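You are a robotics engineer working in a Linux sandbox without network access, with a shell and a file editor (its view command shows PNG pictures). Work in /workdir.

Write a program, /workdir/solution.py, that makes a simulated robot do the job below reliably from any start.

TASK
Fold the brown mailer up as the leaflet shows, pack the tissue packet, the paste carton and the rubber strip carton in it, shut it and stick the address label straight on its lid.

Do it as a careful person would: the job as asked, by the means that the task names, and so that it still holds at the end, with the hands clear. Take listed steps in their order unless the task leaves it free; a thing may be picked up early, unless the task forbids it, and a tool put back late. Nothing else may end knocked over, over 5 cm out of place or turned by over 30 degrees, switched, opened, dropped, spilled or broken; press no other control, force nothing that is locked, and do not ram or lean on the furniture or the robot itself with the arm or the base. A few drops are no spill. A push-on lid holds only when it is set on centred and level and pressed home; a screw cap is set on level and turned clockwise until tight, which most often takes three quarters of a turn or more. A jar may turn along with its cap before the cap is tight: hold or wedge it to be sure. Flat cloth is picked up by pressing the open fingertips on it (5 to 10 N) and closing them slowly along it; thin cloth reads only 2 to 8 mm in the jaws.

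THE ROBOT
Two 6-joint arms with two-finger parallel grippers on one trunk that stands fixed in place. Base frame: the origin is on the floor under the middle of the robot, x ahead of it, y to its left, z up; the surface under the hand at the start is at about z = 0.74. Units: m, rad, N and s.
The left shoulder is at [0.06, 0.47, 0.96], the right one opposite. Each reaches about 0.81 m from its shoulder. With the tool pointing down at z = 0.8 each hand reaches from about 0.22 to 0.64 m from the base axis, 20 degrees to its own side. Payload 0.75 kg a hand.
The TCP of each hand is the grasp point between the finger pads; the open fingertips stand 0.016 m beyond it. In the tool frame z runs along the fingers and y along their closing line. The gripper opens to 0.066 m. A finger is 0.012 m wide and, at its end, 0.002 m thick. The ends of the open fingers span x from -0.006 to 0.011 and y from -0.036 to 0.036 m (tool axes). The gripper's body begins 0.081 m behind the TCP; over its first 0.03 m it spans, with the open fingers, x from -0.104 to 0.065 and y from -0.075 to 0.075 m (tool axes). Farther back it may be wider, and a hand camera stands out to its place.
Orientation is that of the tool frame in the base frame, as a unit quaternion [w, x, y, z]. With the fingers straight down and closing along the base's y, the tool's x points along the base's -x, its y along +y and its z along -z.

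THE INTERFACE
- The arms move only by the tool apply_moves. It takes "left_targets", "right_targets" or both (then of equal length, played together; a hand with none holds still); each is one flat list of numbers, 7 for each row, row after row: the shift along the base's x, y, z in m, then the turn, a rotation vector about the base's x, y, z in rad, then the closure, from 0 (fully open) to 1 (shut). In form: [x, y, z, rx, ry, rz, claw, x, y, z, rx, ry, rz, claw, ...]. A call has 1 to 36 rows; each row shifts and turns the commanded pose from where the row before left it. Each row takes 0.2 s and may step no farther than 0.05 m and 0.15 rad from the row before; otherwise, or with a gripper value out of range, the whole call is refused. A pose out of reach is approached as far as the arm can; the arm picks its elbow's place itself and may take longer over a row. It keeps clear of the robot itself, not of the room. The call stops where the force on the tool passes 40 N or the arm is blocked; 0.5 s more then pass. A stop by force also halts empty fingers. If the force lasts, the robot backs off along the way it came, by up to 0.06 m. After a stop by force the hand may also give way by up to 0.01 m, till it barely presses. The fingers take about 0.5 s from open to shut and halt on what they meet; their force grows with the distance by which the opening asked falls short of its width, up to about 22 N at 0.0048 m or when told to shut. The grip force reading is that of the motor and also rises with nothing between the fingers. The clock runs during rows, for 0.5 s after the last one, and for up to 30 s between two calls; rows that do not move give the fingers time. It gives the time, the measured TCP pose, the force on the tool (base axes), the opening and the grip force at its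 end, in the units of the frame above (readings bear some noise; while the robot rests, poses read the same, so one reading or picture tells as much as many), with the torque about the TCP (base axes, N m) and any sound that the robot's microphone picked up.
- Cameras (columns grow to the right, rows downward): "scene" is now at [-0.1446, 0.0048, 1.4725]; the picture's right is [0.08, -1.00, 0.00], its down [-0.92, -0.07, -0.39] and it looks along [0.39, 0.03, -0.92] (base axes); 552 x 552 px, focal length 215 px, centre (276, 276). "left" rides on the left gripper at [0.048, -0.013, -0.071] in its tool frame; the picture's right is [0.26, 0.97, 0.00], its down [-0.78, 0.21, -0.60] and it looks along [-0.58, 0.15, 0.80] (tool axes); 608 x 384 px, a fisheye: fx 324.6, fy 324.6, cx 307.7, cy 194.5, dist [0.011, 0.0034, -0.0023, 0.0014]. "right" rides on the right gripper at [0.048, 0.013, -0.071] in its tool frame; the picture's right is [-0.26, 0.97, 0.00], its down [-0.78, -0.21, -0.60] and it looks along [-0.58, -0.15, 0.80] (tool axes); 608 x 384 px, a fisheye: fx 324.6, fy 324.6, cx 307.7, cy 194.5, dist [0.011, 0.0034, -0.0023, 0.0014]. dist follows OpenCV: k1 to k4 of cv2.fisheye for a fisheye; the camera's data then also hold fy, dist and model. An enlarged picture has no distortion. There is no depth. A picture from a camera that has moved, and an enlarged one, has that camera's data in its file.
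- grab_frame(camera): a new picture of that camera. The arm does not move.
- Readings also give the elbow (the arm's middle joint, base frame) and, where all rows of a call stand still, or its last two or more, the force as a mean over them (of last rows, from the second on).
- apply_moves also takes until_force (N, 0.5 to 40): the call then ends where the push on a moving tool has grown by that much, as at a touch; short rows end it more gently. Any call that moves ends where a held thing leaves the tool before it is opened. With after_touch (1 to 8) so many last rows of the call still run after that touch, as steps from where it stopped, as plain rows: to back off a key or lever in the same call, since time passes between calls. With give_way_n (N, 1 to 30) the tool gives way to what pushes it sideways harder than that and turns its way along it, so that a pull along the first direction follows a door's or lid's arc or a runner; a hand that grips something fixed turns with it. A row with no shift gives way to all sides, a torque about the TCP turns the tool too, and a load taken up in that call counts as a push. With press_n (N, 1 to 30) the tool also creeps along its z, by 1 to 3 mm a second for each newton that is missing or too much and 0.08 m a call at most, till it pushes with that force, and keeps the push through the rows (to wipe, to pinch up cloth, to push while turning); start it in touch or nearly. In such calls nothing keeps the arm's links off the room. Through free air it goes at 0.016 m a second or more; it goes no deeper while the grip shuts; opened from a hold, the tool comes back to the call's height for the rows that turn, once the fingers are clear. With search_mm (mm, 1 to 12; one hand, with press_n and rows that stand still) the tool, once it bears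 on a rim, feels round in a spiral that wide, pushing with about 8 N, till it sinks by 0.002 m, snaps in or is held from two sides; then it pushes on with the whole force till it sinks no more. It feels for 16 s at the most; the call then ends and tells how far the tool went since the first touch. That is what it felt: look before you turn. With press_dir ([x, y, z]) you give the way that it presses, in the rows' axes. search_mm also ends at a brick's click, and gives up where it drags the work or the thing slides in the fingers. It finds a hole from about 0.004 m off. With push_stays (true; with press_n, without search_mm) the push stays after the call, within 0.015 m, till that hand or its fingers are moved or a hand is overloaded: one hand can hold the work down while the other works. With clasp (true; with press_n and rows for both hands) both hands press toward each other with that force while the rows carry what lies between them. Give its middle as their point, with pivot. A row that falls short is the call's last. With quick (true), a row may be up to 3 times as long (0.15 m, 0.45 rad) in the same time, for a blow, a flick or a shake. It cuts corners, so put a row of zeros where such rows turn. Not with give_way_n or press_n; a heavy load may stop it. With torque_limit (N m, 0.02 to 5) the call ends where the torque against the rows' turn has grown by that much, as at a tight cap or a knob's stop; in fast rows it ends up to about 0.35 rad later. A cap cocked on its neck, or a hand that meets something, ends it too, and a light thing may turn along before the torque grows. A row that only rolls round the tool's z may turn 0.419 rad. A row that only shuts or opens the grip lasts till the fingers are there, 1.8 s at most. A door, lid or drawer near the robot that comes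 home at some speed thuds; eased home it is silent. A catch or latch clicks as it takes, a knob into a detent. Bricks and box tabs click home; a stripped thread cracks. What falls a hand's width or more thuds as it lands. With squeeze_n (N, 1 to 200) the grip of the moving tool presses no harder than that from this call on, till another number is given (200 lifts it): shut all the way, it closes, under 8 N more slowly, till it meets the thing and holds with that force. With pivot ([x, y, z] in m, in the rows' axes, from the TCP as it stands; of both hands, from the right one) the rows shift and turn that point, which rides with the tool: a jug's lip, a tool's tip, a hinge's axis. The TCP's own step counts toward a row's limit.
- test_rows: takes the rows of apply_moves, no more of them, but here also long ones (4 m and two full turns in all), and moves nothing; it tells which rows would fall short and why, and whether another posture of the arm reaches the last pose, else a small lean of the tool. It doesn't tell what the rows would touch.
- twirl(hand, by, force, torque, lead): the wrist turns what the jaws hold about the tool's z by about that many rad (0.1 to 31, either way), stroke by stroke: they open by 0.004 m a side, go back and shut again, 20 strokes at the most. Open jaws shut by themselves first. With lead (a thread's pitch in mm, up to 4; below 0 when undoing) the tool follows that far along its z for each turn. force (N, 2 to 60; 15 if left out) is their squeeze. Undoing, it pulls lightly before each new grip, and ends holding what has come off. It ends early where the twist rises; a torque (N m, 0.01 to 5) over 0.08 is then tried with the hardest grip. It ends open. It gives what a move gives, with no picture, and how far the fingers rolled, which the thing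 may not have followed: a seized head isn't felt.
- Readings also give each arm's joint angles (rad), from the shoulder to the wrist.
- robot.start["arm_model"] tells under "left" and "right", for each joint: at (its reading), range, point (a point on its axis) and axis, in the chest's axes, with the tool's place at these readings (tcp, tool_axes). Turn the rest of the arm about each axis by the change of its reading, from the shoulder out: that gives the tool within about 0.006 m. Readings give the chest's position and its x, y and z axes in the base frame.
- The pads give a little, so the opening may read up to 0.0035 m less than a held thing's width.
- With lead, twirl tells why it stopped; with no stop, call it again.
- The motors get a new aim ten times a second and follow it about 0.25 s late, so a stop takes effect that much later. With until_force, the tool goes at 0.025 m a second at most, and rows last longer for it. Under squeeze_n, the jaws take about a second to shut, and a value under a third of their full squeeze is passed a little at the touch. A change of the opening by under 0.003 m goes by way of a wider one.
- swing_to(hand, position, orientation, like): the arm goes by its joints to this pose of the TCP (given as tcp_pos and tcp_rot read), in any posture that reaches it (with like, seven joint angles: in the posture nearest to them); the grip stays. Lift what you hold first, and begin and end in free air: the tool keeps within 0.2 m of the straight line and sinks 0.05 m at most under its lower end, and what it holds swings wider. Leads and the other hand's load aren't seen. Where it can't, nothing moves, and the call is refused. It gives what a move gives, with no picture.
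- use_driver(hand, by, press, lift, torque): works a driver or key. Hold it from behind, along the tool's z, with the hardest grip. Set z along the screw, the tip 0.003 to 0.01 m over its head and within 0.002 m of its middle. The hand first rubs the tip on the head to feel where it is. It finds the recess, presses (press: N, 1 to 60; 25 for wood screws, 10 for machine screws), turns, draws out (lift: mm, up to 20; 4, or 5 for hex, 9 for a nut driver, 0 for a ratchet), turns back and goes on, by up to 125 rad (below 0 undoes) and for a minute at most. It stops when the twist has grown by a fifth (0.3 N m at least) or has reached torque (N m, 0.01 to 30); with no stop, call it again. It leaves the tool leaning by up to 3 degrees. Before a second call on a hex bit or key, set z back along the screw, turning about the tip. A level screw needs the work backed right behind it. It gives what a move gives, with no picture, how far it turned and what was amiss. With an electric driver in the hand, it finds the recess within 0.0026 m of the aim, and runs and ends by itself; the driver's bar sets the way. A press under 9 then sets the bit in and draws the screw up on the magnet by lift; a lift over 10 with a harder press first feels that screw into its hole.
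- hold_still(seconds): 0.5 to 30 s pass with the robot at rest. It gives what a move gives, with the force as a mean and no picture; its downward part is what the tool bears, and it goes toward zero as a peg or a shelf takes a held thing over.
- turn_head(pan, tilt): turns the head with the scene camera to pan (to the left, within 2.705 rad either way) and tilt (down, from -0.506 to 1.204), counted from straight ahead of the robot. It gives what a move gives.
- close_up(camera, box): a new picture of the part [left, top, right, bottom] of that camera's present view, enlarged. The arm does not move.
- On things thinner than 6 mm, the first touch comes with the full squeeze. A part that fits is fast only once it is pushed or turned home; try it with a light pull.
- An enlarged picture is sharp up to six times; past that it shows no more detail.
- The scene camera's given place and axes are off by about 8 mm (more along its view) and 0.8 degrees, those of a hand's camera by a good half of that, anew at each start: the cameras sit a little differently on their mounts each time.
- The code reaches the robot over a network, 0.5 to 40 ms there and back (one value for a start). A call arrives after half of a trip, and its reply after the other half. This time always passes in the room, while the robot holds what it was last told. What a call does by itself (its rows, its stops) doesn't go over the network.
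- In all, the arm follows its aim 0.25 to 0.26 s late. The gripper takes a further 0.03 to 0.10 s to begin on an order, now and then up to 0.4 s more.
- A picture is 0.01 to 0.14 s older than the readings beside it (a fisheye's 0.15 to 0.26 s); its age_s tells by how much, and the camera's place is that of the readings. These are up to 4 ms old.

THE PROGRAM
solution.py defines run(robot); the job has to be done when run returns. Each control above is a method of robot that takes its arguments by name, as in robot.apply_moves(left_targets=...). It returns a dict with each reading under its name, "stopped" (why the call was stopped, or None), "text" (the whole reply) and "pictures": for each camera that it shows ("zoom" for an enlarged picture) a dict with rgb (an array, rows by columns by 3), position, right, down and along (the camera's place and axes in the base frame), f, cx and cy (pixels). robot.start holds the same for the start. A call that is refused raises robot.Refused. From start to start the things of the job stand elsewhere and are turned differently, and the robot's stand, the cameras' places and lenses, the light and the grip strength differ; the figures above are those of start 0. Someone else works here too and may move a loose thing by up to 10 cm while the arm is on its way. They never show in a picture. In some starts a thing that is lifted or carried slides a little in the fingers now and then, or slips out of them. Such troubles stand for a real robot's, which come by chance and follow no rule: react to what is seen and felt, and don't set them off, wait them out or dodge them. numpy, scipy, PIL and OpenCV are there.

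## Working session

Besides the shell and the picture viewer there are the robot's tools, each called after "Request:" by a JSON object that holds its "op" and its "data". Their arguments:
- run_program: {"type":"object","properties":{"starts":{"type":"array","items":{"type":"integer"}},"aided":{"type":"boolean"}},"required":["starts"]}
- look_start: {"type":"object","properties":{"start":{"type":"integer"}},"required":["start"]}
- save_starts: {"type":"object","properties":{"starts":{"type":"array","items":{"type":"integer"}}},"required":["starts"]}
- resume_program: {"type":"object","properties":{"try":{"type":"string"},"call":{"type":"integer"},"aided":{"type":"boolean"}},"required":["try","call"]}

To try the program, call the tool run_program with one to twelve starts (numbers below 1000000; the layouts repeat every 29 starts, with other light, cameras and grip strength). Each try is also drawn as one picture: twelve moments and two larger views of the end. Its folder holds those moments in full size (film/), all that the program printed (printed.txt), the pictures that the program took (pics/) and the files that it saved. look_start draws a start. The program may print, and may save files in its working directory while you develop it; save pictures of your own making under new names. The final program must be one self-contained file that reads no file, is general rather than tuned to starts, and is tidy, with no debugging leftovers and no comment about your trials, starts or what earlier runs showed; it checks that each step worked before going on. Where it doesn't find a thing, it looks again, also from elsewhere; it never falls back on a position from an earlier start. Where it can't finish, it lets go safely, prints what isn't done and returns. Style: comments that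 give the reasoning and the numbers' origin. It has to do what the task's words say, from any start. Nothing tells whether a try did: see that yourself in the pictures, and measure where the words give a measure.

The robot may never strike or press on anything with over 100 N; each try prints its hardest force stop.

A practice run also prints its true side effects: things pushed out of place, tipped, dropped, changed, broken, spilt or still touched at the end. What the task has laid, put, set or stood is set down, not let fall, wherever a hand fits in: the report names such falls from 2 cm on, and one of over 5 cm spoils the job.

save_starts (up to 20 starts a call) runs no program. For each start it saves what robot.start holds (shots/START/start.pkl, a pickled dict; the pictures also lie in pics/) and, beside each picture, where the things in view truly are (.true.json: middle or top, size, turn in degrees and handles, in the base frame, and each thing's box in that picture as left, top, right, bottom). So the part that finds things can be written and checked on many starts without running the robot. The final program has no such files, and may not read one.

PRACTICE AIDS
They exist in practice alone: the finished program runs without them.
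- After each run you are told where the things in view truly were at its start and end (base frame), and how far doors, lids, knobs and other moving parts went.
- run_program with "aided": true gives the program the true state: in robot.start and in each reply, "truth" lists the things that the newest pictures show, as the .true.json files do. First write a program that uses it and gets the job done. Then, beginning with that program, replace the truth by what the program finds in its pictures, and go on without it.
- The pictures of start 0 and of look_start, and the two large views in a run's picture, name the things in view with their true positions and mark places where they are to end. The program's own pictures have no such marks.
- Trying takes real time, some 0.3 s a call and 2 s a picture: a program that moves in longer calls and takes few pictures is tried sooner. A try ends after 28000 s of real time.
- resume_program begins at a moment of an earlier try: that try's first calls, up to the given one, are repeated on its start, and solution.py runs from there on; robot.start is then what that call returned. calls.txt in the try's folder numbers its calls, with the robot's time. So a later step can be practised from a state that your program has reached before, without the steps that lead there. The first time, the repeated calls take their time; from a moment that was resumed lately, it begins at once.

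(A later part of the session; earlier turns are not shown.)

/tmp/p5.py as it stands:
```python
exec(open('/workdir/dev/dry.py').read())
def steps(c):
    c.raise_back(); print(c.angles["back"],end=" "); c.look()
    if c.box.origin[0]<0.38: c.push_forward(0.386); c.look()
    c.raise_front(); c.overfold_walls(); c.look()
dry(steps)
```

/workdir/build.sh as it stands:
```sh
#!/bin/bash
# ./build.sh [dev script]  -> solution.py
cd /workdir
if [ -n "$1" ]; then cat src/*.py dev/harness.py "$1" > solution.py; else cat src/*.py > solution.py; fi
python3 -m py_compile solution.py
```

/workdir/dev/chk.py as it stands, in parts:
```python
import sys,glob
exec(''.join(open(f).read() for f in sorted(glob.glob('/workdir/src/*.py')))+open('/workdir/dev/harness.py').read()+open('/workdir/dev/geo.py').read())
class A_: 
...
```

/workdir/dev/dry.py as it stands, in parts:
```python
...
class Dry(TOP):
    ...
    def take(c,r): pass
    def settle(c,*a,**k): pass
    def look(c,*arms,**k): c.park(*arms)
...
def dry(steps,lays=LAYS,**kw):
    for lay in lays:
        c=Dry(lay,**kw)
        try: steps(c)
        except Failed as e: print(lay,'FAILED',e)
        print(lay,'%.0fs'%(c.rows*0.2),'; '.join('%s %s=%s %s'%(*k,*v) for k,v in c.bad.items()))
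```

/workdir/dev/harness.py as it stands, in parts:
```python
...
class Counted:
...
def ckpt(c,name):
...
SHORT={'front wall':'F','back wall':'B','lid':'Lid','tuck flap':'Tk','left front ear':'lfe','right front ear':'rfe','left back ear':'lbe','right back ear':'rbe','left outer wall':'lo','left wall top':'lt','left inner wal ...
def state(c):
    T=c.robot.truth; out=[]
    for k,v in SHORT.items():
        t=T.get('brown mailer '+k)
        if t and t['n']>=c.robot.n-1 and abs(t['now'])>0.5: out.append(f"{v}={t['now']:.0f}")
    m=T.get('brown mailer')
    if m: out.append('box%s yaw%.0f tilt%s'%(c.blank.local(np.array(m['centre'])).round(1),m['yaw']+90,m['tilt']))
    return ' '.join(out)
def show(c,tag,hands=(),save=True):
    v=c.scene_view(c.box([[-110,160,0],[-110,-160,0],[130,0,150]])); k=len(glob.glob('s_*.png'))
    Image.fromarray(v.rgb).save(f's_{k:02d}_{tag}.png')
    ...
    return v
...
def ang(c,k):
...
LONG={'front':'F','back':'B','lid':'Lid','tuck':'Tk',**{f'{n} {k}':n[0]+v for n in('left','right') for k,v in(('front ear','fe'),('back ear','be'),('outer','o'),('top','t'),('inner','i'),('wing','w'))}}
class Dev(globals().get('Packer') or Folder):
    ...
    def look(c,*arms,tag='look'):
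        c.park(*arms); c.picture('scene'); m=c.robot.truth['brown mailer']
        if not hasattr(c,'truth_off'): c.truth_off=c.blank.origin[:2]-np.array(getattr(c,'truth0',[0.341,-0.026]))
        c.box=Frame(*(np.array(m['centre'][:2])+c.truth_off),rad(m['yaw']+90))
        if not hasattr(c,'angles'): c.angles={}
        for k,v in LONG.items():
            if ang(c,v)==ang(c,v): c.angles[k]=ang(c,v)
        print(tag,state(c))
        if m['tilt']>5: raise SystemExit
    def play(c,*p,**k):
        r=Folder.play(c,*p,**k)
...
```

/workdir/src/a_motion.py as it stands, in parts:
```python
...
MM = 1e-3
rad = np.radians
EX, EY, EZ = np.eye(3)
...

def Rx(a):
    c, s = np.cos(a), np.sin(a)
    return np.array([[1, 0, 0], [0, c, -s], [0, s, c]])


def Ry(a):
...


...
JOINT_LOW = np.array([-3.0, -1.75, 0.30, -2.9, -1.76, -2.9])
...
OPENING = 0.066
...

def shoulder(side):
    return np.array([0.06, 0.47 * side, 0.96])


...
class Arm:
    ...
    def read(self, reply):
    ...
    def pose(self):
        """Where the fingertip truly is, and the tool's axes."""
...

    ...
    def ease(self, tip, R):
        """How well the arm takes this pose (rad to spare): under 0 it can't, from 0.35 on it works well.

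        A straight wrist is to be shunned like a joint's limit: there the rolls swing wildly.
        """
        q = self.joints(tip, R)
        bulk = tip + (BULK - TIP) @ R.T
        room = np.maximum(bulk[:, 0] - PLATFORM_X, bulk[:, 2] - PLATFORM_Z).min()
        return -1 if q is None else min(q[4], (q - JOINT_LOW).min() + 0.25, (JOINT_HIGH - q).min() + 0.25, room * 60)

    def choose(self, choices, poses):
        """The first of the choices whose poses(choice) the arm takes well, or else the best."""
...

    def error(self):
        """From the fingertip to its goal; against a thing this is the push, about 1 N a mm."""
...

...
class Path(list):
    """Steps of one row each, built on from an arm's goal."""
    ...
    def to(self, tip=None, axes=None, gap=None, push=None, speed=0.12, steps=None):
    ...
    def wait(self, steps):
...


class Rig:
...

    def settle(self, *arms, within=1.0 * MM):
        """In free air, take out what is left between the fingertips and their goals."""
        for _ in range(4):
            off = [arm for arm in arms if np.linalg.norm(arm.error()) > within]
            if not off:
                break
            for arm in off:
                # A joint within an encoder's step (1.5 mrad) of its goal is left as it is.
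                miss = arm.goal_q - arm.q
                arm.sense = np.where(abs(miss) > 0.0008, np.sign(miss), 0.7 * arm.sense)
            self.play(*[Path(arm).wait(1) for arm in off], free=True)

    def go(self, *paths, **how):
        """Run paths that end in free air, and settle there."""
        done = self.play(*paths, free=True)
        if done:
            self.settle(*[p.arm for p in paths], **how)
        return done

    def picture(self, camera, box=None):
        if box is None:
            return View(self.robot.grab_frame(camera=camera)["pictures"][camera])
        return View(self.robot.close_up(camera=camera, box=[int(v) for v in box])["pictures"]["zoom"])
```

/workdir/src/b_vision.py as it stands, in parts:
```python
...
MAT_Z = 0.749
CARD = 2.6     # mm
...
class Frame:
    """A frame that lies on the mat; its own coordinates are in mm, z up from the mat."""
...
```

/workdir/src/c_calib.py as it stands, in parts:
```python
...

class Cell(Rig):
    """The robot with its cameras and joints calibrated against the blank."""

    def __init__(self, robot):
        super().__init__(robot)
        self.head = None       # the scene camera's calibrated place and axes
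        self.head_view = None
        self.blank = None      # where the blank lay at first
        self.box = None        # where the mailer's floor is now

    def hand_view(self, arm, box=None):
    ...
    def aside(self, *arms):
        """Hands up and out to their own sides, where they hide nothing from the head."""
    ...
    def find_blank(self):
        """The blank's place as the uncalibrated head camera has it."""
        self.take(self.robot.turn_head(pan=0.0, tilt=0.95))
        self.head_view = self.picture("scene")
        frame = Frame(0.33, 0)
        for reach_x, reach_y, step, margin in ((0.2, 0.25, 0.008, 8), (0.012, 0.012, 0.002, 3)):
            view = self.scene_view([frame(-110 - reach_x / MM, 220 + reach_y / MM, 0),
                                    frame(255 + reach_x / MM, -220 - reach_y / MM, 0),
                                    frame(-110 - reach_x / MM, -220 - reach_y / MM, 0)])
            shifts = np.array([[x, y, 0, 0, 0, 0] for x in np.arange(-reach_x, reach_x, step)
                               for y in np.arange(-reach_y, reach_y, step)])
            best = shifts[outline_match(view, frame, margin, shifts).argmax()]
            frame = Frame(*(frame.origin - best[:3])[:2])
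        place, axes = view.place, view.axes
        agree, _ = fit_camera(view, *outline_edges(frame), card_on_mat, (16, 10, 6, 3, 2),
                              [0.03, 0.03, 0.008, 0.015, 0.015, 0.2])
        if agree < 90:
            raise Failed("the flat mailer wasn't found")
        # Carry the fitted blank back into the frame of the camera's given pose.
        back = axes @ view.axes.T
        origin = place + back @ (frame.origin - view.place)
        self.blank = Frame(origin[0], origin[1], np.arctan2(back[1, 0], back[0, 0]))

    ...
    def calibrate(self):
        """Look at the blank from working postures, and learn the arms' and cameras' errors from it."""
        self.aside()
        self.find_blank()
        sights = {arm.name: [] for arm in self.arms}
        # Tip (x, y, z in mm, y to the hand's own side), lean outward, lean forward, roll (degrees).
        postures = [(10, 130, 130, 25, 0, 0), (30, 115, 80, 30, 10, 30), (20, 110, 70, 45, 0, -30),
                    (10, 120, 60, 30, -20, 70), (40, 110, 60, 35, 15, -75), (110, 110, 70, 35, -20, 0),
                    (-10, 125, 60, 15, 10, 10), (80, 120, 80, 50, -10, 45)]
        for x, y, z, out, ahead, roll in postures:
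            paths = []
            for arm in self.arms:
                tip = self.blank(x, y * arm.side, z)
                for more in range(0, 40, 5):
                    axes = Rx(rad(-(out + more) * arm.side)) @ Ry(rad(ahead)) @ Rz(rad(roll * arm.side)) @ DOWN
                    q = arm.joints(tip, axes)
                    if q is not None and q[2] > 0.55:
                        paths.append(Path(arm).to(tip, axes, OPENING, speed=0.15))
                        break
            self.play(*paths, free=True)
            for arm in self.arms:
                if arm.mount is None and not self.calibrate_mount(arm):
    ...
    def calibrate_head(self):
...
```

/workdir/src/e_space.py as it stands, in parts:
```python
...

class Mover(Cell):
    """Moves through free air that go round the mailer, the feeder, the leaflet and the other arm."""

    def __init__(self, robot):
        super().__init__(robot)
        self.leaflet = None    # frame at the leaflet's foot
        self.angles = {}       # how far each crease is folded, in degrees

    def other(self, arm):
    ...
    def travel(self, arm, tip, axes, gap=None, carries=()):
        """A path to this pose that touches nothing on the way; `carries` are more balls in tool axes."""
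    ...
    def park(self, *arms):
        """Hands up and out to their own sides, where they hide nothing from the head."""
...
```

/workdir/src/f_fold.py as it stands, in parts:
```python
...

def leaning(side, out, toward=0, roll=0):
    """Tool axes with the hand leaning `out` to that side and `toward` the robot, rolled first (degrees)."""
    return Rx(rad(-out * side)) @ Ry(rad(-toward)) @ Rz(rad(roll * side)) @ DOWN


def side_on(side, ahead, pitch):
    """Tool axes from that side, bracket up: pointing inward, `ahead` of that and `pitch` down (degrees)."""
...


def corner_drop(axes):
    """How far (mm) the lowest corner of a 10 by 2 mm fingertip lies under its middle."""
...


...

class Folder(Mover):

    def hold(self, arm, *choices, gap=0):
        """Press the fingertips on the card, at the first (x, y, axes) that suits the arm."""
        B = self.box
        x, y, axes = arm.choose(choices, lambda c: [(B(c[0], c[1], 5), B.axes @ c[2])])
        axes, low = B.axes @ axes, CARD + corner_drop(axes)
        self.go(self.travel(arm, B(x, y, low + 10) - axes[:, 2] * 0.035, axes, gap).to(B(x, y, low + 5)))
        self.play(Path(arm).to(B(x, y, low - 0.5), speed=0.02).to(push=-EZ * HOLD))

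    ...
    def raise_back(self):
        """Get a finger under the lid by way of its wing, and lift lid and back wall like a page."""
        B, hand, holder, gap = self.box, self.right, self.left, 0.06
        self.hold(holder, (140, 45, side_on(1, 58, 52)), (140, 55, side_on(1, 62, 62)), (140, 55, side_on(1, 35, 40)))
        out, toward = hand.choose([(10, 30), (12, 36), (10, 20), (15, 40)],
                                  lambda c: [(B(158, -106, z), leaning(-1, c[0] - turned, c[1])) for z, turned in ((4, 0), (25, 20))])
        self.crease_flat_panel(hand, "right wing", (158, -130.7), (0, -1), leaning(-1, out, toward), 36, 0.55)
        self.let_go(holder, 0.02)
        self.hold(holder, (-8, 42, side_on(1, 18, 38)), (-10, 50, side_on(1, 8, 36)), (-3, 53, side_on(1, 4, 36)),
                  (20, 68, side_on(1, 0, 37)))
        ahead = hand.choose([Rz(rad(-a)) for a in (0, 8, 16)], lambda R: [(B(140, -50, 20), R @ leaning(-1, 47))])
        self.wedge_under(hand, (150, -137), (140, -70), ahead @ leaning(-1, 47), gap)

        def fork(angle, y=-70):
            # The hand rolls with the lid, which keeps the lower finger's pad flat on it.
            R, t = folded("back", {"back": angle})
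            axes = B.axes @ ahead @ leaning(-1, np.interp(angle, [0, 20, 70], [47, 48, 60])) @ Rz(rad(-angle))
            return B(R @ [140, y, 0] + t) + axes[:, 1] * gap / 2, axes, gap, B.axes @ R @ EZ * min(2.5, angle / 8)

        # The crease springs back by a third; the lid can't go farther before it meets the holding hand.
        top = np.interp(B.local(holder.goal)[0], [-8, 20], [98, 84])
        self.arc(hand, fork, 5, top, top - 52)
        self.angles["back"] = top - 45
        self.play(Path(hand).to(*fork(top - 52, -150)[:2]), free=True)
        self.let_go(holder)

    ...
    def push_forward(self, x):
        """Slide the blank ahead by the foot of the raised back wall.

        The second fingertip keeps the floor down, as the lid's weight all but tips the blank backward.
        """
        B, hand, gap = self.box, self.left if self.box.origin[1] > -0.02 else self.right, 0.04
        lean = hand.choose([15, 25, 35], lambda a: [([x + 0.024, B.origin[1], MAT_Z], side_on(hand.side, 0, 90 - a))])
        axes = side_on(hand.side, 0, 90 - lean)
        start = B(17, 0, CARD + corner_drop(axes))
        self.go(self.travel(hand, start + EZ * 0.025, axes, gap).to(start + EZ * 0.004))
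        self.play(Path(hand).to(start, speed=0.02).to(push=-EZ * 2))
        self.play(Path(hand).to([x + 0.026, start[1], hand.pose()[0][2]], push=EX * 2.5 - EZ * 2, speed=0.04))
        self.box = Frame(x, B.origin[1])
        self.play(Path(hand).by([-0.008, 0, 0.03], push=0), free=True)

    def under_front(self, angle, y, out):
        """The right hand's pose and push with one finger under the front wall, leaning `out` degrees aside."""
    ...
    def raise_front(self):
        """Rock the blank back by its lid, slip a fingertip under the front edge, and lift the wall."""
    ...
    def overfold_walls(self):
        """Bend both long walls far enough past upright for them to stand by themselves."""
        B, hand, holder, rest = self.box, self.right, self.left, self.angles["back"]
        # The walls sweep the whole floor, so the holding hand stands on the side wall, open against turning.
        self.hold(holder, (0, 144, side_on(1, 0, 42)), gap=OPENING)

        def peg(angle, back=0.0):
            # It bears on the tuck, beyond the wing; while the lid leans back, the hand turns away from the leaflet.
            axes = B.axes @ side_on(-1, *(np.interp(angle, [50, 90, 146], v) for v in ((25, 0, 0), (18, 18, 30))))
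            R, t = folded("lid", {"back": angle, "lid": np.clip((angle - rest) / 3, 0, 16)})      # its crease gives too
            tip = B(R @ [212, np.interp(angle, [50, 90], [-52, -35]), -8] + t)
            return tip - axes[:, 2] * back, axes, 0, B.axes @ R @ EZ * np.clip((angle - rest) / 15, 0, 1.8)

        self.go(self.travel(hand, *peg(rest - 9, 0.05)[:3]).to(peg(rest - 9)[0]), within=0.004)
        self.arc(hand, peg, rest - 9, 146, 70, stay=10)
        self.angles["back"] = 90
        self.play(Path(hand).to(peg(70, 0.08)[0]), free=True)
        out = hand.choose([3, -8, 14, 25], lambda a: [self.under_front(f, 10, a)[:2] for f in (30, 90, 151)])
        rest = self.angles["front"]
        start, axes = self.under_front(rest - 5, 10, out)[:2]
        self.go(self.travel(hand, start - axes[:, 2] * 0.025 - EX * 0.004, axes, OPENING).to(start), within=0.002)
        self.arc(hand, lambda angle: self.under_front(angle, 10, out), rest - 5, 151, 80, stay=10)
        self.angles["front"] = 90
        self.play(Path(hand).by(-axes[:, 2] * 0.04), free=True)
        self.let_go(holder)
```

```bash
cd /workdir; python3 - <<'E'
s=open('src/f_fold.py').read()
a=s.index('        self.hold(holder, (-8, 42'); b=s.index('        ahead = hand.choose([Rz')
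s=s[:a]+'''        self.hold(holder, (-10, 58, side_on(1, 0, 38)), (18, 68, side_on(1, -2, 38)))
'''+s[b:]
s=s.replace("[-8, 20], [98, 84]","[-10, 18], [98, 84]")
s=s.replace("(140, 55, side_on(1, 62, 62)), (140, 55, side_on(1, 35, 40)))","(140, 55, side_on(1, 70, 60)), (140, 55, side_on(1, 20, 42)))")
open('src/f_fold.py','w').write(s)
E
python3 /tmp/p5.py
cat > dev/e6.py <<'E'
def begin(robot):
    c=Dev(Counted(robot)); c.calibrate()
    if 'brown mailer' in c.robot.truth: pass
    c.truth0=c.robot.truth['brown mailer']['centre'][:2]
    if c.truth0[0]<0.26: c.leaflet=Frame(*c.blank(360,0,0)[:2])
    elif c.truth0[0]<0.29: c.leaflet=Frame(*c.blank(295,0,0)[:2])
    print('blank',c.blank.origin/MM,c.truth0); return c
def run(robot):
    c=begin(robot); ckpt(c,'cal'); c.talk=1
    c.raise_back(); c.look(tag='back1'); ckpt(c,'back1')
    if c.box.origin[0]<0.38: c.push_forward(0.386); c.look(tag='pushed')
    ckpt(c,'pushed')
    c.raise_front(); c.look(tag='front'); ckpt(c,'front')
    c.overfold_walls(); c.look(tag='walls'); show(c,'walls'); ckpt(c,'walls')
E
./build.sh dev/e6.py
```

```text
39.000000000000014 0 203s crease_flat_panel:938 r rail/rail=7 ; crease_flat_panel:946 r rail/rail=7 
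53.0 7 200s crease_flat_panel:938 r rail/rail=7 ; crease_flat_panel:946 r rail/rail=7 
53.0 17 193s 
53.0 18 198s crease_flat_panel:938 r rail/rail=7 ; crease_flat_panel:946 r rail/rail=7 
53.0 1 192s 
52.99999999999997 10 196s 
52.99999999999997 13 195s crease_flat_panel:938 r rail/rail=7 ; crease_flat_panel:946 r rail/rail=7 
53.0 2 176s 
53.0 14 175s 
52.99999999999997 23 182s 
52.99999999999997 27 183s 
```

Request:
{"op": "run_program", "data": {"starts": [13,7,27], "aided": true}}

```text
start 13: the program ran to its end; ended at 331 s after 142 calls; force stops 0; side effects: none; picture: runs/052_start13/film.png
truly, at the start (base frame, m): brown mailer middle [0.341, -0.026, 0.75], turned -90.0 degrees; tissue packet middle [0.413, 0.273, 0.757], turned 120.0 degrees; brown mailer inside top [0.345, -0.026, 0.752], turned -90.0 degrees; paste carton middle [0.302, 0.379, 0.758], turned -155.0 degrees; rubber strip carton middle [0.531, 0.151, 0.757], turned -98.0 degrees; address label middle [0.411, -0.346, 0.824], turned -90.0 degrees; brown mailer right outer wall middle [0.34, -0.148, 0.75], turned to 0.0 degrees (shut 90.0, open 0.0); brown mailer right back ear middle [0.415, -0.137, 0.75], turned to 0.0 degrees (shut 90.0, open 0.0); brown mailer right wall top middle [0.339, -0.181, 0.75], turned to -0.0 degrees (shut 90.0, open 0.0); brown mailer right front ear middle [0.265, -0.136, 0.75], turned to -0.0 degrees (shut 90.0, open 0.0); brown mailer back wall middle [0.417, -0.026, 0.75], turned to -0.0 degrees (shut 90.0, open 0.0); brown mailer front wall middle [0.264, -0.025, 0.75], turned to 0.0 degrees (shut 90.0, open 0.0); packing board middle [0.413, -0.026, 0.744], turned -90.0 degrees; brown mailer right inner wall middle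 [0.339, -0.212, 0.75], turned to -0.0 degrees (shut 90.0, open 0.0); brown mailer left inner wall middle [0.342, 0.16, 0.75], turned to -0.0 degrees (shut 90.0, open 0.0); brown mailer left wall top middle [0.342, 0.129, 0.75], turned to -0.0 degrees (shut 90.0, open 0.0)
truly, at the end (base frame, m): brown mailer middle [0.399, -0.023, 0.75], turned -84.0 degrees; tissue packet middle [0.413, 0.273, 0.757], turned 120.0 degrees; brown mailer inside top [0.403, -0.023, 0.752], turned -84.0 degrees; paste carton middle [0.302, 0.38, 0.758], turned -155.0 degrees; rubber strip carton middle [0.531, 0.151, 0.757], turned -98.0 degrees; address label middle [0.411, -0.346, 0.824], turned -90.0 degrees; label feeder middle [0.471, -0.347, 0.786], turned -90.0 degrees; bare wing panel middle [0.389, -0.645, 0.753], turned 90.0 degrees; brown mailer right inner wall middle [0.42, -0.209, 0.751], turned to -0.0 degrees (shut 90.0, open 0.0); brown mailer right wall top middle [0.416, -0.177, 0.751], turned to -0.1 degrees (shut 90.0, open 0.0); brown mailer right front ear middle [0.337, -0.142, 0.751], turned to -0.0 degrees (shut 90.0, open 0.0); brown mailer left inner wall middle [0.378, 0.162, 0.751], turned to -0.0 degrees (shut 90.0, open 0.0); bare tail panel middle [0.39, -0.72, 0.753], turned -90.0 degrees; brown mailer right outer wall middle [0.412, -0.145, 0.751], turned to 0.1 degrees (shut 90.0, open 0.0); brown mailer left wall top middle [0.381, 0.131, 0.751], turned to 1.3 degrees (shut 90.0, open 0.0); brown mailer right lid wing middle [0.505, -0.114, 0.833], turned to 15.0 degrees (shut 90.0, open 0.0)
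truly, parts that move: brown mailer right outer wall turns from 90 (shut) to 0 (open) degrees: 0 at the start, 0 to 0.1 on the way, 0.1 at the end; brown mailer right back ear turns from 90 (shut) to 0 (open) degrees: 0 at the start, 0 to 0.1 on the way, 0.1 at the end; brown mailer right wall top turns from 90 (shut) to 0 (open) degrees: -0 at the start, -0.1 to -0 on the way, -0.1 at the end; brown mailer right front ear turns from 90 (shut) to 0 (open) degrees: -0 at the start, -0 to -0 on the way, -0 at the end; brown mailer back wall turns from 90 (shut) to 0 (open) degrees: -0 at the start, -0 to 97.8 on the way, 38.4 at the end; brown mailer front wall turns from 90 (shut) to 0 (open) degrees: 0 at the start, 0 to 1.1 on the way, 0.8 at the end; brown mailer right inner wall turns from 90 (shut) to 0 (open) degrees: -0 at the start, -0 to -0 on the way, -0 at the end; brown mailer left inner wall turns from 90 (shut) to 0 (open) degrees: -0 at the start, -0 to -0 on the way, -0 at the end
 yaw0 tilt0
     r [ 93.1 -58.5  82.9] F[-3.4 -2.9  1. ] B=52 Lid=1 rw=18 box[-3.5  5.1  1. ] yaw0 tilt0
back1 rw=18 box[-3.5  5.1  1. ] yaw0 tilt0
CKPT back1 call 78 t=149.0
    route right 3 0.0s
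     r [18.5  0.9  3.8] F[-1.4 -1.8 -0.8] B=52 Lid=1 box[-3.5  5.1  1. ] yaw0 tilt0
     r [68.2 -1.1  3.8] F[ 1.6 -0.6 -1.1] B=47 rw=18 box[38.5  4.8  1. ] yaw0 tilt0
pushed rw=18 box[38.5  4.8  1. ] yaw0 tilt0
CKPT pushed call 89 t=171.7
     l [120.1 104.7  76.3] F[ 1.8 -2.1 -0.8] B=47 lw=-3 box[38.5  4.8  3. ] yaw0 tilt2
     r [-68.3 -43.4  14.5] F[-1.2 -2.3  1.5] B=47 lw=-3 box[42.5  5.9  3. ] yaw0 tilt2
     l [ 5.1 54.9  6. ] F[ -1.7   2.8 -10. ] F=1 B=47 box[45.5  4.   1. ] yaw2 tilt0
     r [-20.1 -48.   63.7] F[0.9 0.7 0.8] F=1 B=47 box[45.5  4.   1. ] yaw2 tilt0
     r [-60.2 -45.1  35.9] F[-0.5 -1.2  2. ] F=1 B=47 box[45.5  4.   1. ] yaw2 tilt0
front box[45.5  4.   1. ] yaw2 tilt0
CKPT front call 112 t=228.8
     l [  2.  143.7   6.5] F[ -0.9   0.5 -12. ] F=1 B=47 lt=1 lw=-3 box[45.5  4.   1. ] yaw2 tilt0
     r [183.  -66.5 110. ] F[-2.7  4.7 -1.6] F=1 B=47 lfe=5 lbe=2 lo=6 lt=3 lw=-3 rw=8 box[47.5  5.  14. ] yaw3 tilt7
     r [182.5 -64.3 111.2] F[-4.5  2.4 -1.6] lfe=5 lbe=1 lo=6 lt=2 lw=-3 rw=10 box[48.5  6.  13. ] yaw3 tilt6
     r [180.9 -61.4 112.9] F[ 0.1  4.7 -2.7] lfe=5 lbe=1 lo=5 lt=2 lw=-3 rw=11 box[50.5  6.1 12. ] yaw4 tilt6
     r [180.1 -61.  111.5] F[-1.9  2.9 -1.7] lfe=4 lbe=1 lo=5 lt=2 lw=-3 rw=13 box[51.5  7.1  9. ] yaw5 tilt5
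     r [-137.7  -19.9   63.6] F[ 13.9 -21.4  11. ] F=1 Lid=28 Tk=6 lfe=1 lbe=-7 lt=2 lw=-3 rw=15 box[53.4  9.1  1. ] yaw6 tilt0
     r [ 68.9 -13.8 143.8] F[  8.9 -13.2   7.4] F=1 B=38 Lid=42 Tk=1 lfe=1 lbe=-1 lt=2 lw=-3 rw=15 box[54.4  9.1  1. ] yaw6 tilt0
     r [ 58.  -86.8 170.6] F[  5.  -20.2   8.5] B=38 Lid=42 Tk=1 lfe=1 lbe=-1 lt=2 lw=-3 rw=15 box[54.4  9.1  1. ] yaw6 tilt0
    route right 4 0.0s
     r [-80.3  23.1  35.9] F[ 6.9 -1.7 -7.1] F=1 B=38 Lid=42 Tk=1 lfe=1 lbe=-1 lt=2 lw=-3 rw=15 box[54.4  9.1  1. ] yaw6 tilt0
     r [-73.6  18.3  39.5] F[ 4.6 -2.  -3.6] F=1 B=38 lfe=1 lbe=-1 lt=2 lw=-3 box[54.4  9.1  1. ] yaw6 tilt0
     r [ 4.1  3.1 24.6] F[-0.9 -0.3 -0.8] F=1 B=38 Lid=42 lfe=1 lbe=-1 lt=2 lw=-3 box[54.4  9.1  1. ] yaw6 tilt0
     r [-31.2  10.3  62. ] F[ 2.6  2.6 -2.6] F=1 B=38 Lid=42 lfe=1 lbe=-1 lt=2 lw=-3 box[54.4  9.1  1. ] yaw6 tilt0
    route right 3 0.0s
walls lt=1 rw=15 box[54.4  9.1  1. ] yaw6 tilt0
walls | lt=1 rw=15 box[54.4  9.1  1. ] yaw6 tilt0 | 
CKPT walls call 142 t=331.2

start 7: the program crashed; ended at 15 s after 16 calls; force stops 0; side effects: none; picture: runs/052_start7/film.png
truly, at the start (base frame, m): brown mailer middle [0.282, -0.014, 0.75], turned -90.0 degrees; tissue packet middle [0.442, 0.23, 0.757], turned -15.0 degrees; brown mailer inside top [0.286, -0.014, 0.752], turned -90.0 degrees; paste carton middle [0.376, 0.364, 0.758], turned 138.0 degrees; rubber strip carton middle [0.34, 0.25, 0.757], turned 94.0 degrees; address label middle [0.353, -0.334, 0.824], turned -90.0 degrees; brown mailer right back ear middle [0.357, -0.125, 0.75], turned to 0.0 degrees (shut 90.0, open 0.0); brown mailer back wall middle [0.359, -0.014, 0.75], turned to -0.0 degrees (shut 90.0, open 0.0); brown mailer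 right outer wall middle [0.282, -0.136, 0.75], turned to 0.0 degrees (shut 90.0, open 0.0); packing board middle [0.354, -0.014, 0.744], turned -90.0 degrees; brown mailer right lid wing middle [0.433, -0.118, 0.75], turned to 0.0 degrees (shut 90.0, open 0.0); brown mailer lid middle [0.434, -0.015, 0.75], turned to -0.0 degrees (shut 90.0, open 0.0); brown mailer right wall top middle [0.281, -0.169, 0.75], turned to -0.0 degrees (shut 90.0, open 0.0); brown mailer right inner wall middle [0.281, -0.2, 0.75], turned to -0.0 degrees (shut 90.0, open 0.0); brown mailer right front ear middle [0.207, -0.124, 0.75], turned to -0.0 degrees (shut 90.0, open 0.0); brown mailer front wall middle [0.206, -0.014, 0.75], turned to 0.0 degrees (shut 90.0, open 0.0)
truly, at the end (base frame, m): brown mailer middle [0.282, -0.014, 0.75], turned -90.0 degrees; tissue packet middle [0.442, 0.23, 0.757], turned -15.0 degrees; brown mailer inside top [0.286, -0.014, 0.752], turned -90.0 degrees; paste carton middle [0.376, 0.364, 0.758], turned 138.0 degrees; rubber strip carton middle [0.34, 0.25, 0.757], turned 94.0 degrees; address label middle [0.353, -0.334, 0.824], turned -90.0 degrees; brown mailer left outer wall middle [0.283, 0.109, 0.75], turned to 0.0 degrees (shut 90.0, open 0.0); brown mailer right outer wall middle [0.282, -0.136, 0.75], turned to 0.0 degrees (shut 90.0, open 0.0); brown mailer right back ear middle [0.357, -0.125, 0.75], turned to 0.0 degrees (shut 90.0, open 0.0); brown mailer left back ear middle [0.358, 0.096, 0.75], turned to 0.0 degrees (shut 90.0, open 0.0); brown mailer left wall top middle [0.283, 0.141, 0.75], turned to -0.0 degrees (shut 90.0, open 0.0); brown mailer right wall top middle [0.281, -0.169, 0.75], turned to -0.0 degrees (shut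 90.0, open 0.0); brown mailer right inner wall middle [0.281, -0.2, 0.75], turned to -0.0 degrees (shut 90.0, open 0.0); brown mailer left inner wall middle [0.283, 0.172, 0.75], turned to -0.0 degrees (shut 90.0, open 0.0); brown mailer left front ear middle [0.208, 0.097, 0.75], turned to -0.0 degrees (shut 90.0, open 0.0); brown mailer right front ear middle [0.207, -0.124, 0.75], turned to -0.0 degrees (shut 90.0, open 0.0)
truly, parts that move: brown mailer right back ear turns from 90 (shut) to 0 (open) degrees: 0 at the start, 0 to 0 on the way, 0 at the end; brown mailer back wall turns from 90 (shut) to 0 (open) degrees: -0 at the start, -0 to -0 on the way, -0 at the end; brown mailer right outer wall turns from 90 (shut) to 0 (open) degrees: 0 at the start, 0 to 0 on the way, 0 at the end; brown mailer right lid wing turns from 90 (shut) to 0 (open) degrees: 0 at the start, 0 to 0 on the way, 0 at the end; brown mailer lid turns from 90 (shut) to 0 (open) degrees: -0 at the start, -0 to -0 on the way, -0 at the end; brown mailer right wall top turns from 90 (shut) to 0 (open) degrees: -0 at the start, -0 to -0 on the way, -0 at the end; brown mailer right inner wall turns from 90 (shut) to 0 (open) degrees: -0 at the start, -0 to -0 on the way, -0 at the end; brown mailer right front ear turns from 90 (shut) to 0 (open) degrees: -0 at the start, -0 to -0 on the way, -0 at the end
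Traceback (most recent call last):
  File "solution.py", line 1169, in run
    c=begin(robot); ckpt(c,'cal'); c.talk=1
  File "solution.py", line 1162, in begin
    c=Dev(Counted(robot)); c.calibrate()
                           ~~~~~~~~~~~^^
  File "solution.py", line 662, in calibrate
    self.play(*paths, free=True)
    ~~~~~~~~~^^^^^^^^^^^^^^^^^^^
  File "solution.py", line 1152, in play
    r=Folder.play(c,*p,**k)
  File "solution.py", line 304, in play
    rows = path.arm.rows(path[k:k + 33])
  File "solution.py", line 236, in rows
    raise Failed(f"the {self.name} hand can't reach {np.round(tip, 3)}")
<run_path>.Failed: the left hand can't reach [0.3 0.1 0.8]

start 27: the program ran to its end; ended at 263 s after 110 calls; force stops 1, the hardest at 40 N; side effects: parcel front is still touched; parcel left side is still touched; picture: runs/052_start27/film.png
truly, at the start (base frame, m): brown mailer middle [0.389, 0.076, 0.75], turned -90.0 degrees; tissue packet middle [0.604, 0.388, 0.757], turned 16.0 degrees; brown mailer inside top [0.393, 0.076, 0.752], turned -90.0 degrees; paste carton middle [0.347, 0.349, 0.758], turned 10.0 degrees; rubber strip carton middle [0.355, 0.432, 0.757], turned 22.0 degrees; address label middle [0.464, -0.243, 0.824], turned -90.0 degrees; brown mailer right front ear middle [0.315, -0.035, 0.75], turned to -0.0 degrees (shut 90.0, open 0.0); brown mailer right outer wall middle [0.39, -0.046, 0.75], turned to 0.0 degrees (shut 90.0, open 0.0); brown mailer right wall top middle [0.391, -0.079, 0.75], turned to -0.0 degrees (shut 90.0, open 0.0); brown mailer right inner wall middle [0.391, -0.11, 0.75], turned to -0.0 degrees (shut 90.0, open 0.0); brown mailer right back ear middle [0.465, -0.034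, 0.75], turned to 0.0 degrees (shut 90.0, open 0.0); brown mailer front wall middle [0.313, 0.076, 0.75], turned to 0.0 degrees (shut 90.0, open 0.0); brown mailer left inner wall middle [0.388, 0.263, 0.75], turned to -0.0 degrees (shut 90.0, open 0.0); brown mailer back wall middle [0.466, 0.077, 0.75], turned to -0.0 degrees (shut 90.0, open 0.0); packing board middle [0.461, 0.077, 0.744], turned -90.0 degrees; brown mailer left wall top middle [0.388, 0.231, 0.75], turned to -0.0 degrees (shut 90.0, open 0.0)
truly, at the end (base frame, m): brown mailer middle [0.402, 0.076, 0.75], turned -85.0 degrees; tissue packet middle [0.604, 0.388, 0.757], turned 16.0 degrees; brown mailer inside top [0.406, 0.076, 0.752], turned -85.0 degrees; paste carton middle [0.347, 0.349, 0.758], turned 10.0 degrees; rubber strip carton middle [0.355, 0.432, 0.757], turned 22.0 degrees; address label middle [0.464, -0.243, 0.824], turned -90.0 degrees; brown mailer left wall top middle [0.388, 0.23, 0.751], turned to 1.4 degrees (shut 90.0, open 0.0); brown mailer front wall middle [0.377, 0.073, 0.768], turned to 141.6 degrees (shut 90.0, open 0.0); brown mailer left outer wall middle [0.391, 0.198, 0.75], turned to -0.0 degrees (shut 90.0, open 0.0); brown mailer left inner wall middle [0.385, 0.261, 0.751], turned to -0.0 degrees (shut 90.0, open 0.0); brown mailer left front ear middle [0.364, 0.183, 0.77], turned to -9.9 degrees (shut 90.0, open 0.0); brown mailer left back ear middle [0.443, 0.19, 0.778], turned to -1.1 degrees (shut 90.0, open 0.0); brown mailer back wall middle [0.453, 0.08, 0.779], turned to 82.9 degrees (shut 90.0, open 0.0); brown mailer lid middle [0.451, 0.08, 0.854], turned to 13.9 degrees (shut 90.0, open 0.0); packing board middle [0.461, 0.077, 0.744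], turned -90.0 degrees; brown mailer left lid wing middle [0.443, 0.183, 0.854], turned to -3.7 degrees (shut 90.0, open 0.0)
truly, parts that move: brown mailer right front ear turns from 90 (shut) to 0 (open) degrees: -0 at the start, -0 to -0 on the way, 0 at the end; brown mailer right outer wall turns from 90 (shut) to 0 (open) degrees: 0 at the start, 0 to 0 on the way, 0 at the end; brown mailer right wall top turns from 90 (shut) to 0 (open) degrees: -0 at the start, -0 to -0 on the way, -0 at the end; brown mailer right inner wall turns from 90 (shut) to 0 (open) degrees: -0 at the start, -0 to -0 on the way, -0 at the end; brown mailer right back ear turns from 90 (shut) to 0 (open) degrees: 0 at the start, 0 to 0.1 on the way, 0.1 at the end; brown mailer front wall turns from 90 (shut) to 0 (open) degrees: 0 at the start, 0 to 141.6 on the way, 141.6 at the end; brown mailer left inner wall turns from 90 (shut) to 0 (open) degrees: -0 at the start, -0 to -0 on the way, -0 at the end; brown mailer back wall turns from 90 (shut) to 0 (open) degrees: -0 at the start, -0 to 100.3 on the way, 82.9 at the end
oute right 3 0.0s
     r [ 158.3 -118.7    8.1] F[-3.5 -2.7 -1.9] box[-7.9  3.7  2. ] yaw0 tilt0
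     r [ 160.3 -113.6    8. ] F[-2.5  2.2 -3.1] box[-7.9  3.7  2. ] yaw0 tilt0
     r [ 159.1 -113.6    8.2] F[-6.4  1.3 -1. ] lw=1 box[-7.9  3.7  2. ] yaw0 tilt0
     r [ 159.7 -112.5   10.2] F[-1.3  4.3 -0. ] lw=1 rw=3 box[-7.9  3.7  2. ] yaw1 tilt0
     r [ 159.9 -112.6   10.9] F[-0.3  4.8  0.4] lw=1 rw=4 box[-7.9  3.7  2. ] yaw1 tilt0
     r [ 161.  -111.4   14.5] F[-4.7  2.1  2.5] lw=1 rw=9 box[-6.9  2.7  2. ] yaw1 tilt0
     r [ 161.4 -107.7   24.9] F[-4.2  2.5  1. ] lw=1 rw=23 box[-6.9  2.7  2. ] yaw1 tilt0
     r [ 161.7 -103.9   30. ] F[-4.1  2.8 -0.5] lw=1 rw=33 box[-6.9  2.7  2. ] yaw1 tilt0
     r [ 161.3 -102.2   32.1] F[-5.1  1.9 -0.5] lw=1 rw=36 box[-6.9  2.7  2. ] yaw1 tilt0
     r [ 159.  -114.3   35.7] F[-3.  -1.4  0.6] lw=1 rw=16 box[-6.9  2.7  2. ] yaw1 tilt0
    route left 3 0.0s
     l [-9.8 57.7  6.2] F[ -0.6   0.8 -10.8] rw=16 box[-6.9  2.7  1. ] yaw1 tilt0
    route right 3 0.0s
     r [ 155.8 -117.6   21.4] F[-0.9 -0.8 -2.3] rw=16 box[-6.9  2.7  1. ] yaw1 tilt0
     r [146.4 -50.9  22.1] F[ 0.4  5.4 -2.9] B=8 Lid=1 rw=43 box[-6.9  3.7  1. ] yaw1 tilt0
     r [  6.3 -65.   86.1] F[-6.5 -5.1  1.8] B=100 Lid=3 lw=-20 rw=20 box[-6.9  3.7  1. ] yaw1 tilt0
     r [ 95.2 -52.5  82.9] F[-0.1 -0.   1. ] B=56 Lid=1 lw=-20 rw=22 box[-6.9  3.7  1. ] yaw1 tilt0
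back1 lw=-4 box[-6.9  3.7  1. ] yaw1 tilt0
CKPT back1 call 74 t=146.5
CKPT pushed call 75 t=147.5
     l [120.2 103.8  75.7] F[-1.5  1.7 -0.2] B=51 Lid=1 lw=-4 box[-5.9  3.6  7. ] yaw1 tilt7
     r [-68.5 -44.   15.7] F[-0.7 -1.4  0.2] B=51 Lid=1 lw=-4 box[-5.9  3.6  7. ] yaw1 tilt7
     l [ 5.1 55.6  6.2] F[ -0.1  -0.4 -11.8] F=10 B=50 box[-5.9  2.6  1. ] yaw2 tilt0
     r [-24.9 -44.9  62.7] F[ 4.4  1.5 -1. ] F=77 B=50 box[-3.9  2.6  1. ] yaw3 tilt0
     r [-60.7 -44.8  36.2] F[ 0.8  0.8 -0.5] F=41 B=50 box[-3.9  2.6  1. ] yaw3 tilt0
front lw=-4 box[-3.9  2.6  1. ] yaw3 tilt0
CKPT front call 95 t=200.4
     l [  0.6 143.3   6. ] F[  0.2   0.1 -11.9] F=41 B=50 Lid=1 lt=1 lw=-4 box[-3.9  2.6  1. ] yaw3 tilt0
     r [-103.4  -36.    69.3] F[ 0.9  0.6 -1. ] F=41 Lid=27 Tk=1 lbe=-7 lt=2 lw=-4 rw=20 box[-5.9  2.6  1. ] yaw2 tilt0
     r [ 99.4 -42.7 154.7] F[2.9 2.7 1.7] F=41 B=84 Lid=14 Tk=1 lbe=-1 lt=2 lw=-4 rw=20 box[-5.9  2.6  1. ] yaw2 tilt0
    route right 4 0.0s
   STOP call 110 stopped in row 16 (right hand): the force on the tool passed its limit at 40 N (the readings are from after th
```

```bash
cd /workdir
python3 - <<'E'
s=open('src/f_fold.py').read()
a=s.index('        lean = hand.choose([15, 25, 35]'); b=s.index('        self.box = Frame(x, B.origin[1])')
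s=s[:a]+'''        lean = hand.choose([15, 25, 35], lambda a: [([x + 0.03, B.origin[1], MAT_Z], side_on(hand.side, 0, 90 - a))])
        toward = rad(np.interp(self.angles["back"], [40, 54], [0, 15]))      # keeps the rail off the lid
        axes = Ry(-toward) @ side_on(hand.side, 0, 90 - lean)
        rise = gap / MM * np.sin(toward)
        start = B(17, 0, CARD + corner_drop(axes) + rise / 2)
        self.go(self.travel(hand, start + EZ * 0.025, axes, gap).to(start + EZ * 0.004), within=0.002)
        self.play(Path(hand).to(start, speed=0.02).to(push=-EZ * 2))
        ahead = (26 + rise * 0.8) * MM
        self.play(Path(hand).to([x + ahead, start[1], hand.pose()[0][2]], push=EX * 2.5 - EZ * 2, speed=0.04))
'''+s[b:]
s=s.replace("[-10, 18], [98, 84]","[-10, 18], [94, 84]").replace("top - 45","top - 44")
s=s.replace("""        out = hand.choose([3, -8, 14, 25], lambda a: [self.under_front(f, 10, a)[:2] for f in (30, 90, 151)])
""","""        y, out = hand.choose([(10, 3), (10, 14), (0, 25), (-15, 25), (-15, 3)],
                             lambda c: [self.under_front(f, *c)[:2] for f in (30, 90, 151)])
""").replace("rest - 5, 10, out)","rest - 5, y, out)").replace("self.under_front(angle, 10, out)","self.under_front(angle, y, out)")
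open('src/f_fold.py','w').write(s)

s=open('src/a_motion.py').read()
s=s.replace("""        A straight wrist is to be shunned like a joint's limit: there the rolls swing wildly.
""","""        A straight wrist is to be shunned like a joint's limit: there the rolls swing wildly. So is
        a straight elbow, with which the joints' friction reads as a force large enough to stop the robot.
""").replace("min(q[4], (q - JOINT_LOW)","min(q[4], q[2] - 0.3, (q - JOINT_LOW)")
a=s.index('    def settle(self'); b=s.index('    def picture(self')
s=s[:a]+'''    def settle(self, *arms, within=1.0 * MM):
        """In free air, take out what is left between the fingertips and their goals.

        False if a hand stays well off: then it has met something, and what it learnt is void.
        """
        learnt = [arm.lead.copy() for arm in arms]
        for _ in range(3):
            off = [arm for arm in arms if np.linalg.norm(arm.error()) > within]
            if not off:
                break
            for arm in off:
                # A joint within an encoder's step (1.5 mrad) of its goal is left as it is.
                miss = arm.goal_q - arm.q
                arm.sense = np.where(abs(miss) > 0.0008, np.sign(miss), 0.7 * arm.sense)
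            self.play(*[Path(arm).wait(1) for arm in off], free=True)
        if all(np.linalg.norm(arm.error()) < within + 4 * MM for arm in arms):
            return True
        for arm, lead in zip(arms, learnt):
            arm.lead = lead
        return False

    def go(self, *paths, **how):
        """Run paths that end in free air, and settle there."""
        if not (self.play(*paths, free=True) and self.settle(*[p.arm for p in paths], **how)):
            raise Blocked("a hand met something on its way")

'''+s[b:]
s=s.replace('''def Rx(a):''','''class Blocked(Failed):
    """A hand met something; the step may be tried again after a new look."""


def Rx(a):''')
open('src/a_motion.py','w').write(s)

# calibration moves by planned routes: Mover comes before Cell
c=open('src/c_calib.py').read(); e=open('src/e_space.py').read()
e=e.replace("class Mover(Cell):","class Mover(Rig):").replace("        self.leaflet = None ","        self.blank = None      # where the blank lay at first\n        self.box = None        # where the mailer's floor is now\n        self.leaflet = None ")
c=c.replace("class Cell(Rig):","class Cell(Mover):").replace("        self.blank = None      # where the blank lay at first\n        self.box = None        # where the mailer's floor is now\n","")
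c=c.replace("self.blank = Frame(origin[0], origin[1], np.arctan2(back[1, 0], back[0, 0]))","self.blank = self.box = Frame(origin[0], origin[1], np.arctan2(back[1, 0], back[0, 0]))")
a=c.index('                for more in range(0, 40, 5):'); b=c.index('            self.play(*paths, free=True)\n            for arm in self.arms:\n                if arm.mount')
c=c[:a]+'''                tip, axes = arm.choose([(tip + EX * further, leaning(arm.side, out + more, -ahead, roll))
                                        for further in (0, 0.03, 0.06) for more in (0, 10, -10, 20)], lambda pose: [pose])
                if arm.ease(tip, axes) > 0.2:
                    paths.append(self.travel(arm, tip, axes, OPENING))
'''+c[b:]
c=c.replace("        self.aside()\n        self.calibrate_head()","        self.park()\n        self.calibrate_head()")
f=open('src/f_fold.py').read()
a=f.index('def leaning('); b=f.index('class Folder')
m=open('src/a_motion.py').read()
m=m.replace("def shoulder(side):",f[a:b]+"def shoulder(side):")
f=f[:a]+f[b:]; f=f.replace("class Folder(Mover)","class Folder(Cell)")
open('src/a_motion.py','w').write(m); open('src/f_fold.py','w').write(f)
import os
os.remove('src/c_calib.py'); os.remove('src/e_space.py'); os.rename('src/d_mailer.py','src/c_mailer.py')
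open('src/d_space.py','w').write(e); open('src/e_calib.py','w').write(c)
h=open('dev/harness.py').read()
h=h.replace("            if ang(c,v)==ang(c,v): c.angles[k]=ang(c,v)\n","            t=c.robot.truth.get('brown mailer '+{v:n for n,v in SHORT.items()}[v])\n            if t: c.angles[k]=t['now']\n")
h=h.replace("        print(tag,state(c))","        print(tag,' '.join('%s=%.0f'%(LONG[k],v) for k,v in c.angles.items() if abs(v)>0.6),state(c).split('box')[-1])")
open('dev/harness.py','w').write(h)
E
sed -i 's/def settle(c,\*a,\*\*k): pass/def settle(c,*a,**k): return True/' dev/dry.py
python3 /tmp/p5.py
cat > /tmp/p6.py <<'E'
exec(open('/workdir/dev/dry.py').read())
def steps(c):
    c.aside=c.find_blank=c.calibrate_head=lambda:None; n=[]
    c.sight_blank=lambda arm,first:n.append(arm.name[0]+('+' if arm.ease(arm.goal,arm.goal_axes)>0.2 else '-'))
    try: c.calibrate()
    except Failed as e: print(''.join(n),end=' ')
dry(steps)
E
python3 /tmp/p6.py
```

```text
40.000000000000014 0 203s crease_flat_panel:948 r rail/rail=7 ; crease_flat_panel:956 r rail/rail=7 
50.0 7 201s crease_flat_panel:948 r rail/rail=7 ; crease_flat_panel:956 r rail/rail=7 
50.0 17 193s 
50.0 18 199s crease_flat_panel:948 r rail/rail=7 ; crease_flat_panel:956 r rail/rail=7 ; overfold_walls:1076 r ease=0.15 q[ 1.2  0.9  0.4 -0.4  1.5 -0.4] x1000
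50.0 1 192s 
49.999999999999986 10 196s overfold_walls:1076 r ease=0.2 q[ 1.2  0.9  0.5 -0.3  1.3 -0.4] x1000
49.999999999999986 13 196s crease_flat_panel:948 r rail/rail=7 ; crease_flat_panel:956 r rail/rail=7 
50.0 2 175s 
50.0 14 176s 
49.999999999999986 23 182s 
49.999999999999986 27 183s 
l+r+l+r+l+r+l+r+l+r+l+r+l+r+l+r+ 0 29s calibrate:865 r d405/label=-13 ; calibrate:865 r d405/feeder=-8 
l+r+l+r+l+r+l+r+l+r+l+r+l+r+l+r+ 7 36s calibrate:865 r d405/label=-3 
l+r+l+r+l+r+l+r+l+r+l+r+l+r+l+r+ 17 31s 
l+r+l+r+l+r+l+r+l+r+l+r+l+r+l+r+ 18 31s 
l+r+l+r+l+r+l+r+l+r+l+r+l+r+l+r+ 1 31s 
l+r+l+r+l+r+l+r+l+r+l+r+l+r+l+r+ 10 30s 
l+r+l+r+l+r+l+r+l+r+l+r+l+r+l+r+ 13 33s 
l+r+l+r+l+r+l+r+l+r+l+r+l+r+l+r+ 2 32s 
l+r+l+r+l+r+l+r+l+r+l+r+l+r+l+r+ 14 31s 
l+r+l+r+l+r+l+r+l+r+l+r+l+r+l+r+ 23 29s 
l+r+l+r+l+r+l+r+l+r+l+r+l+r+l+r+ 27 29s 
```

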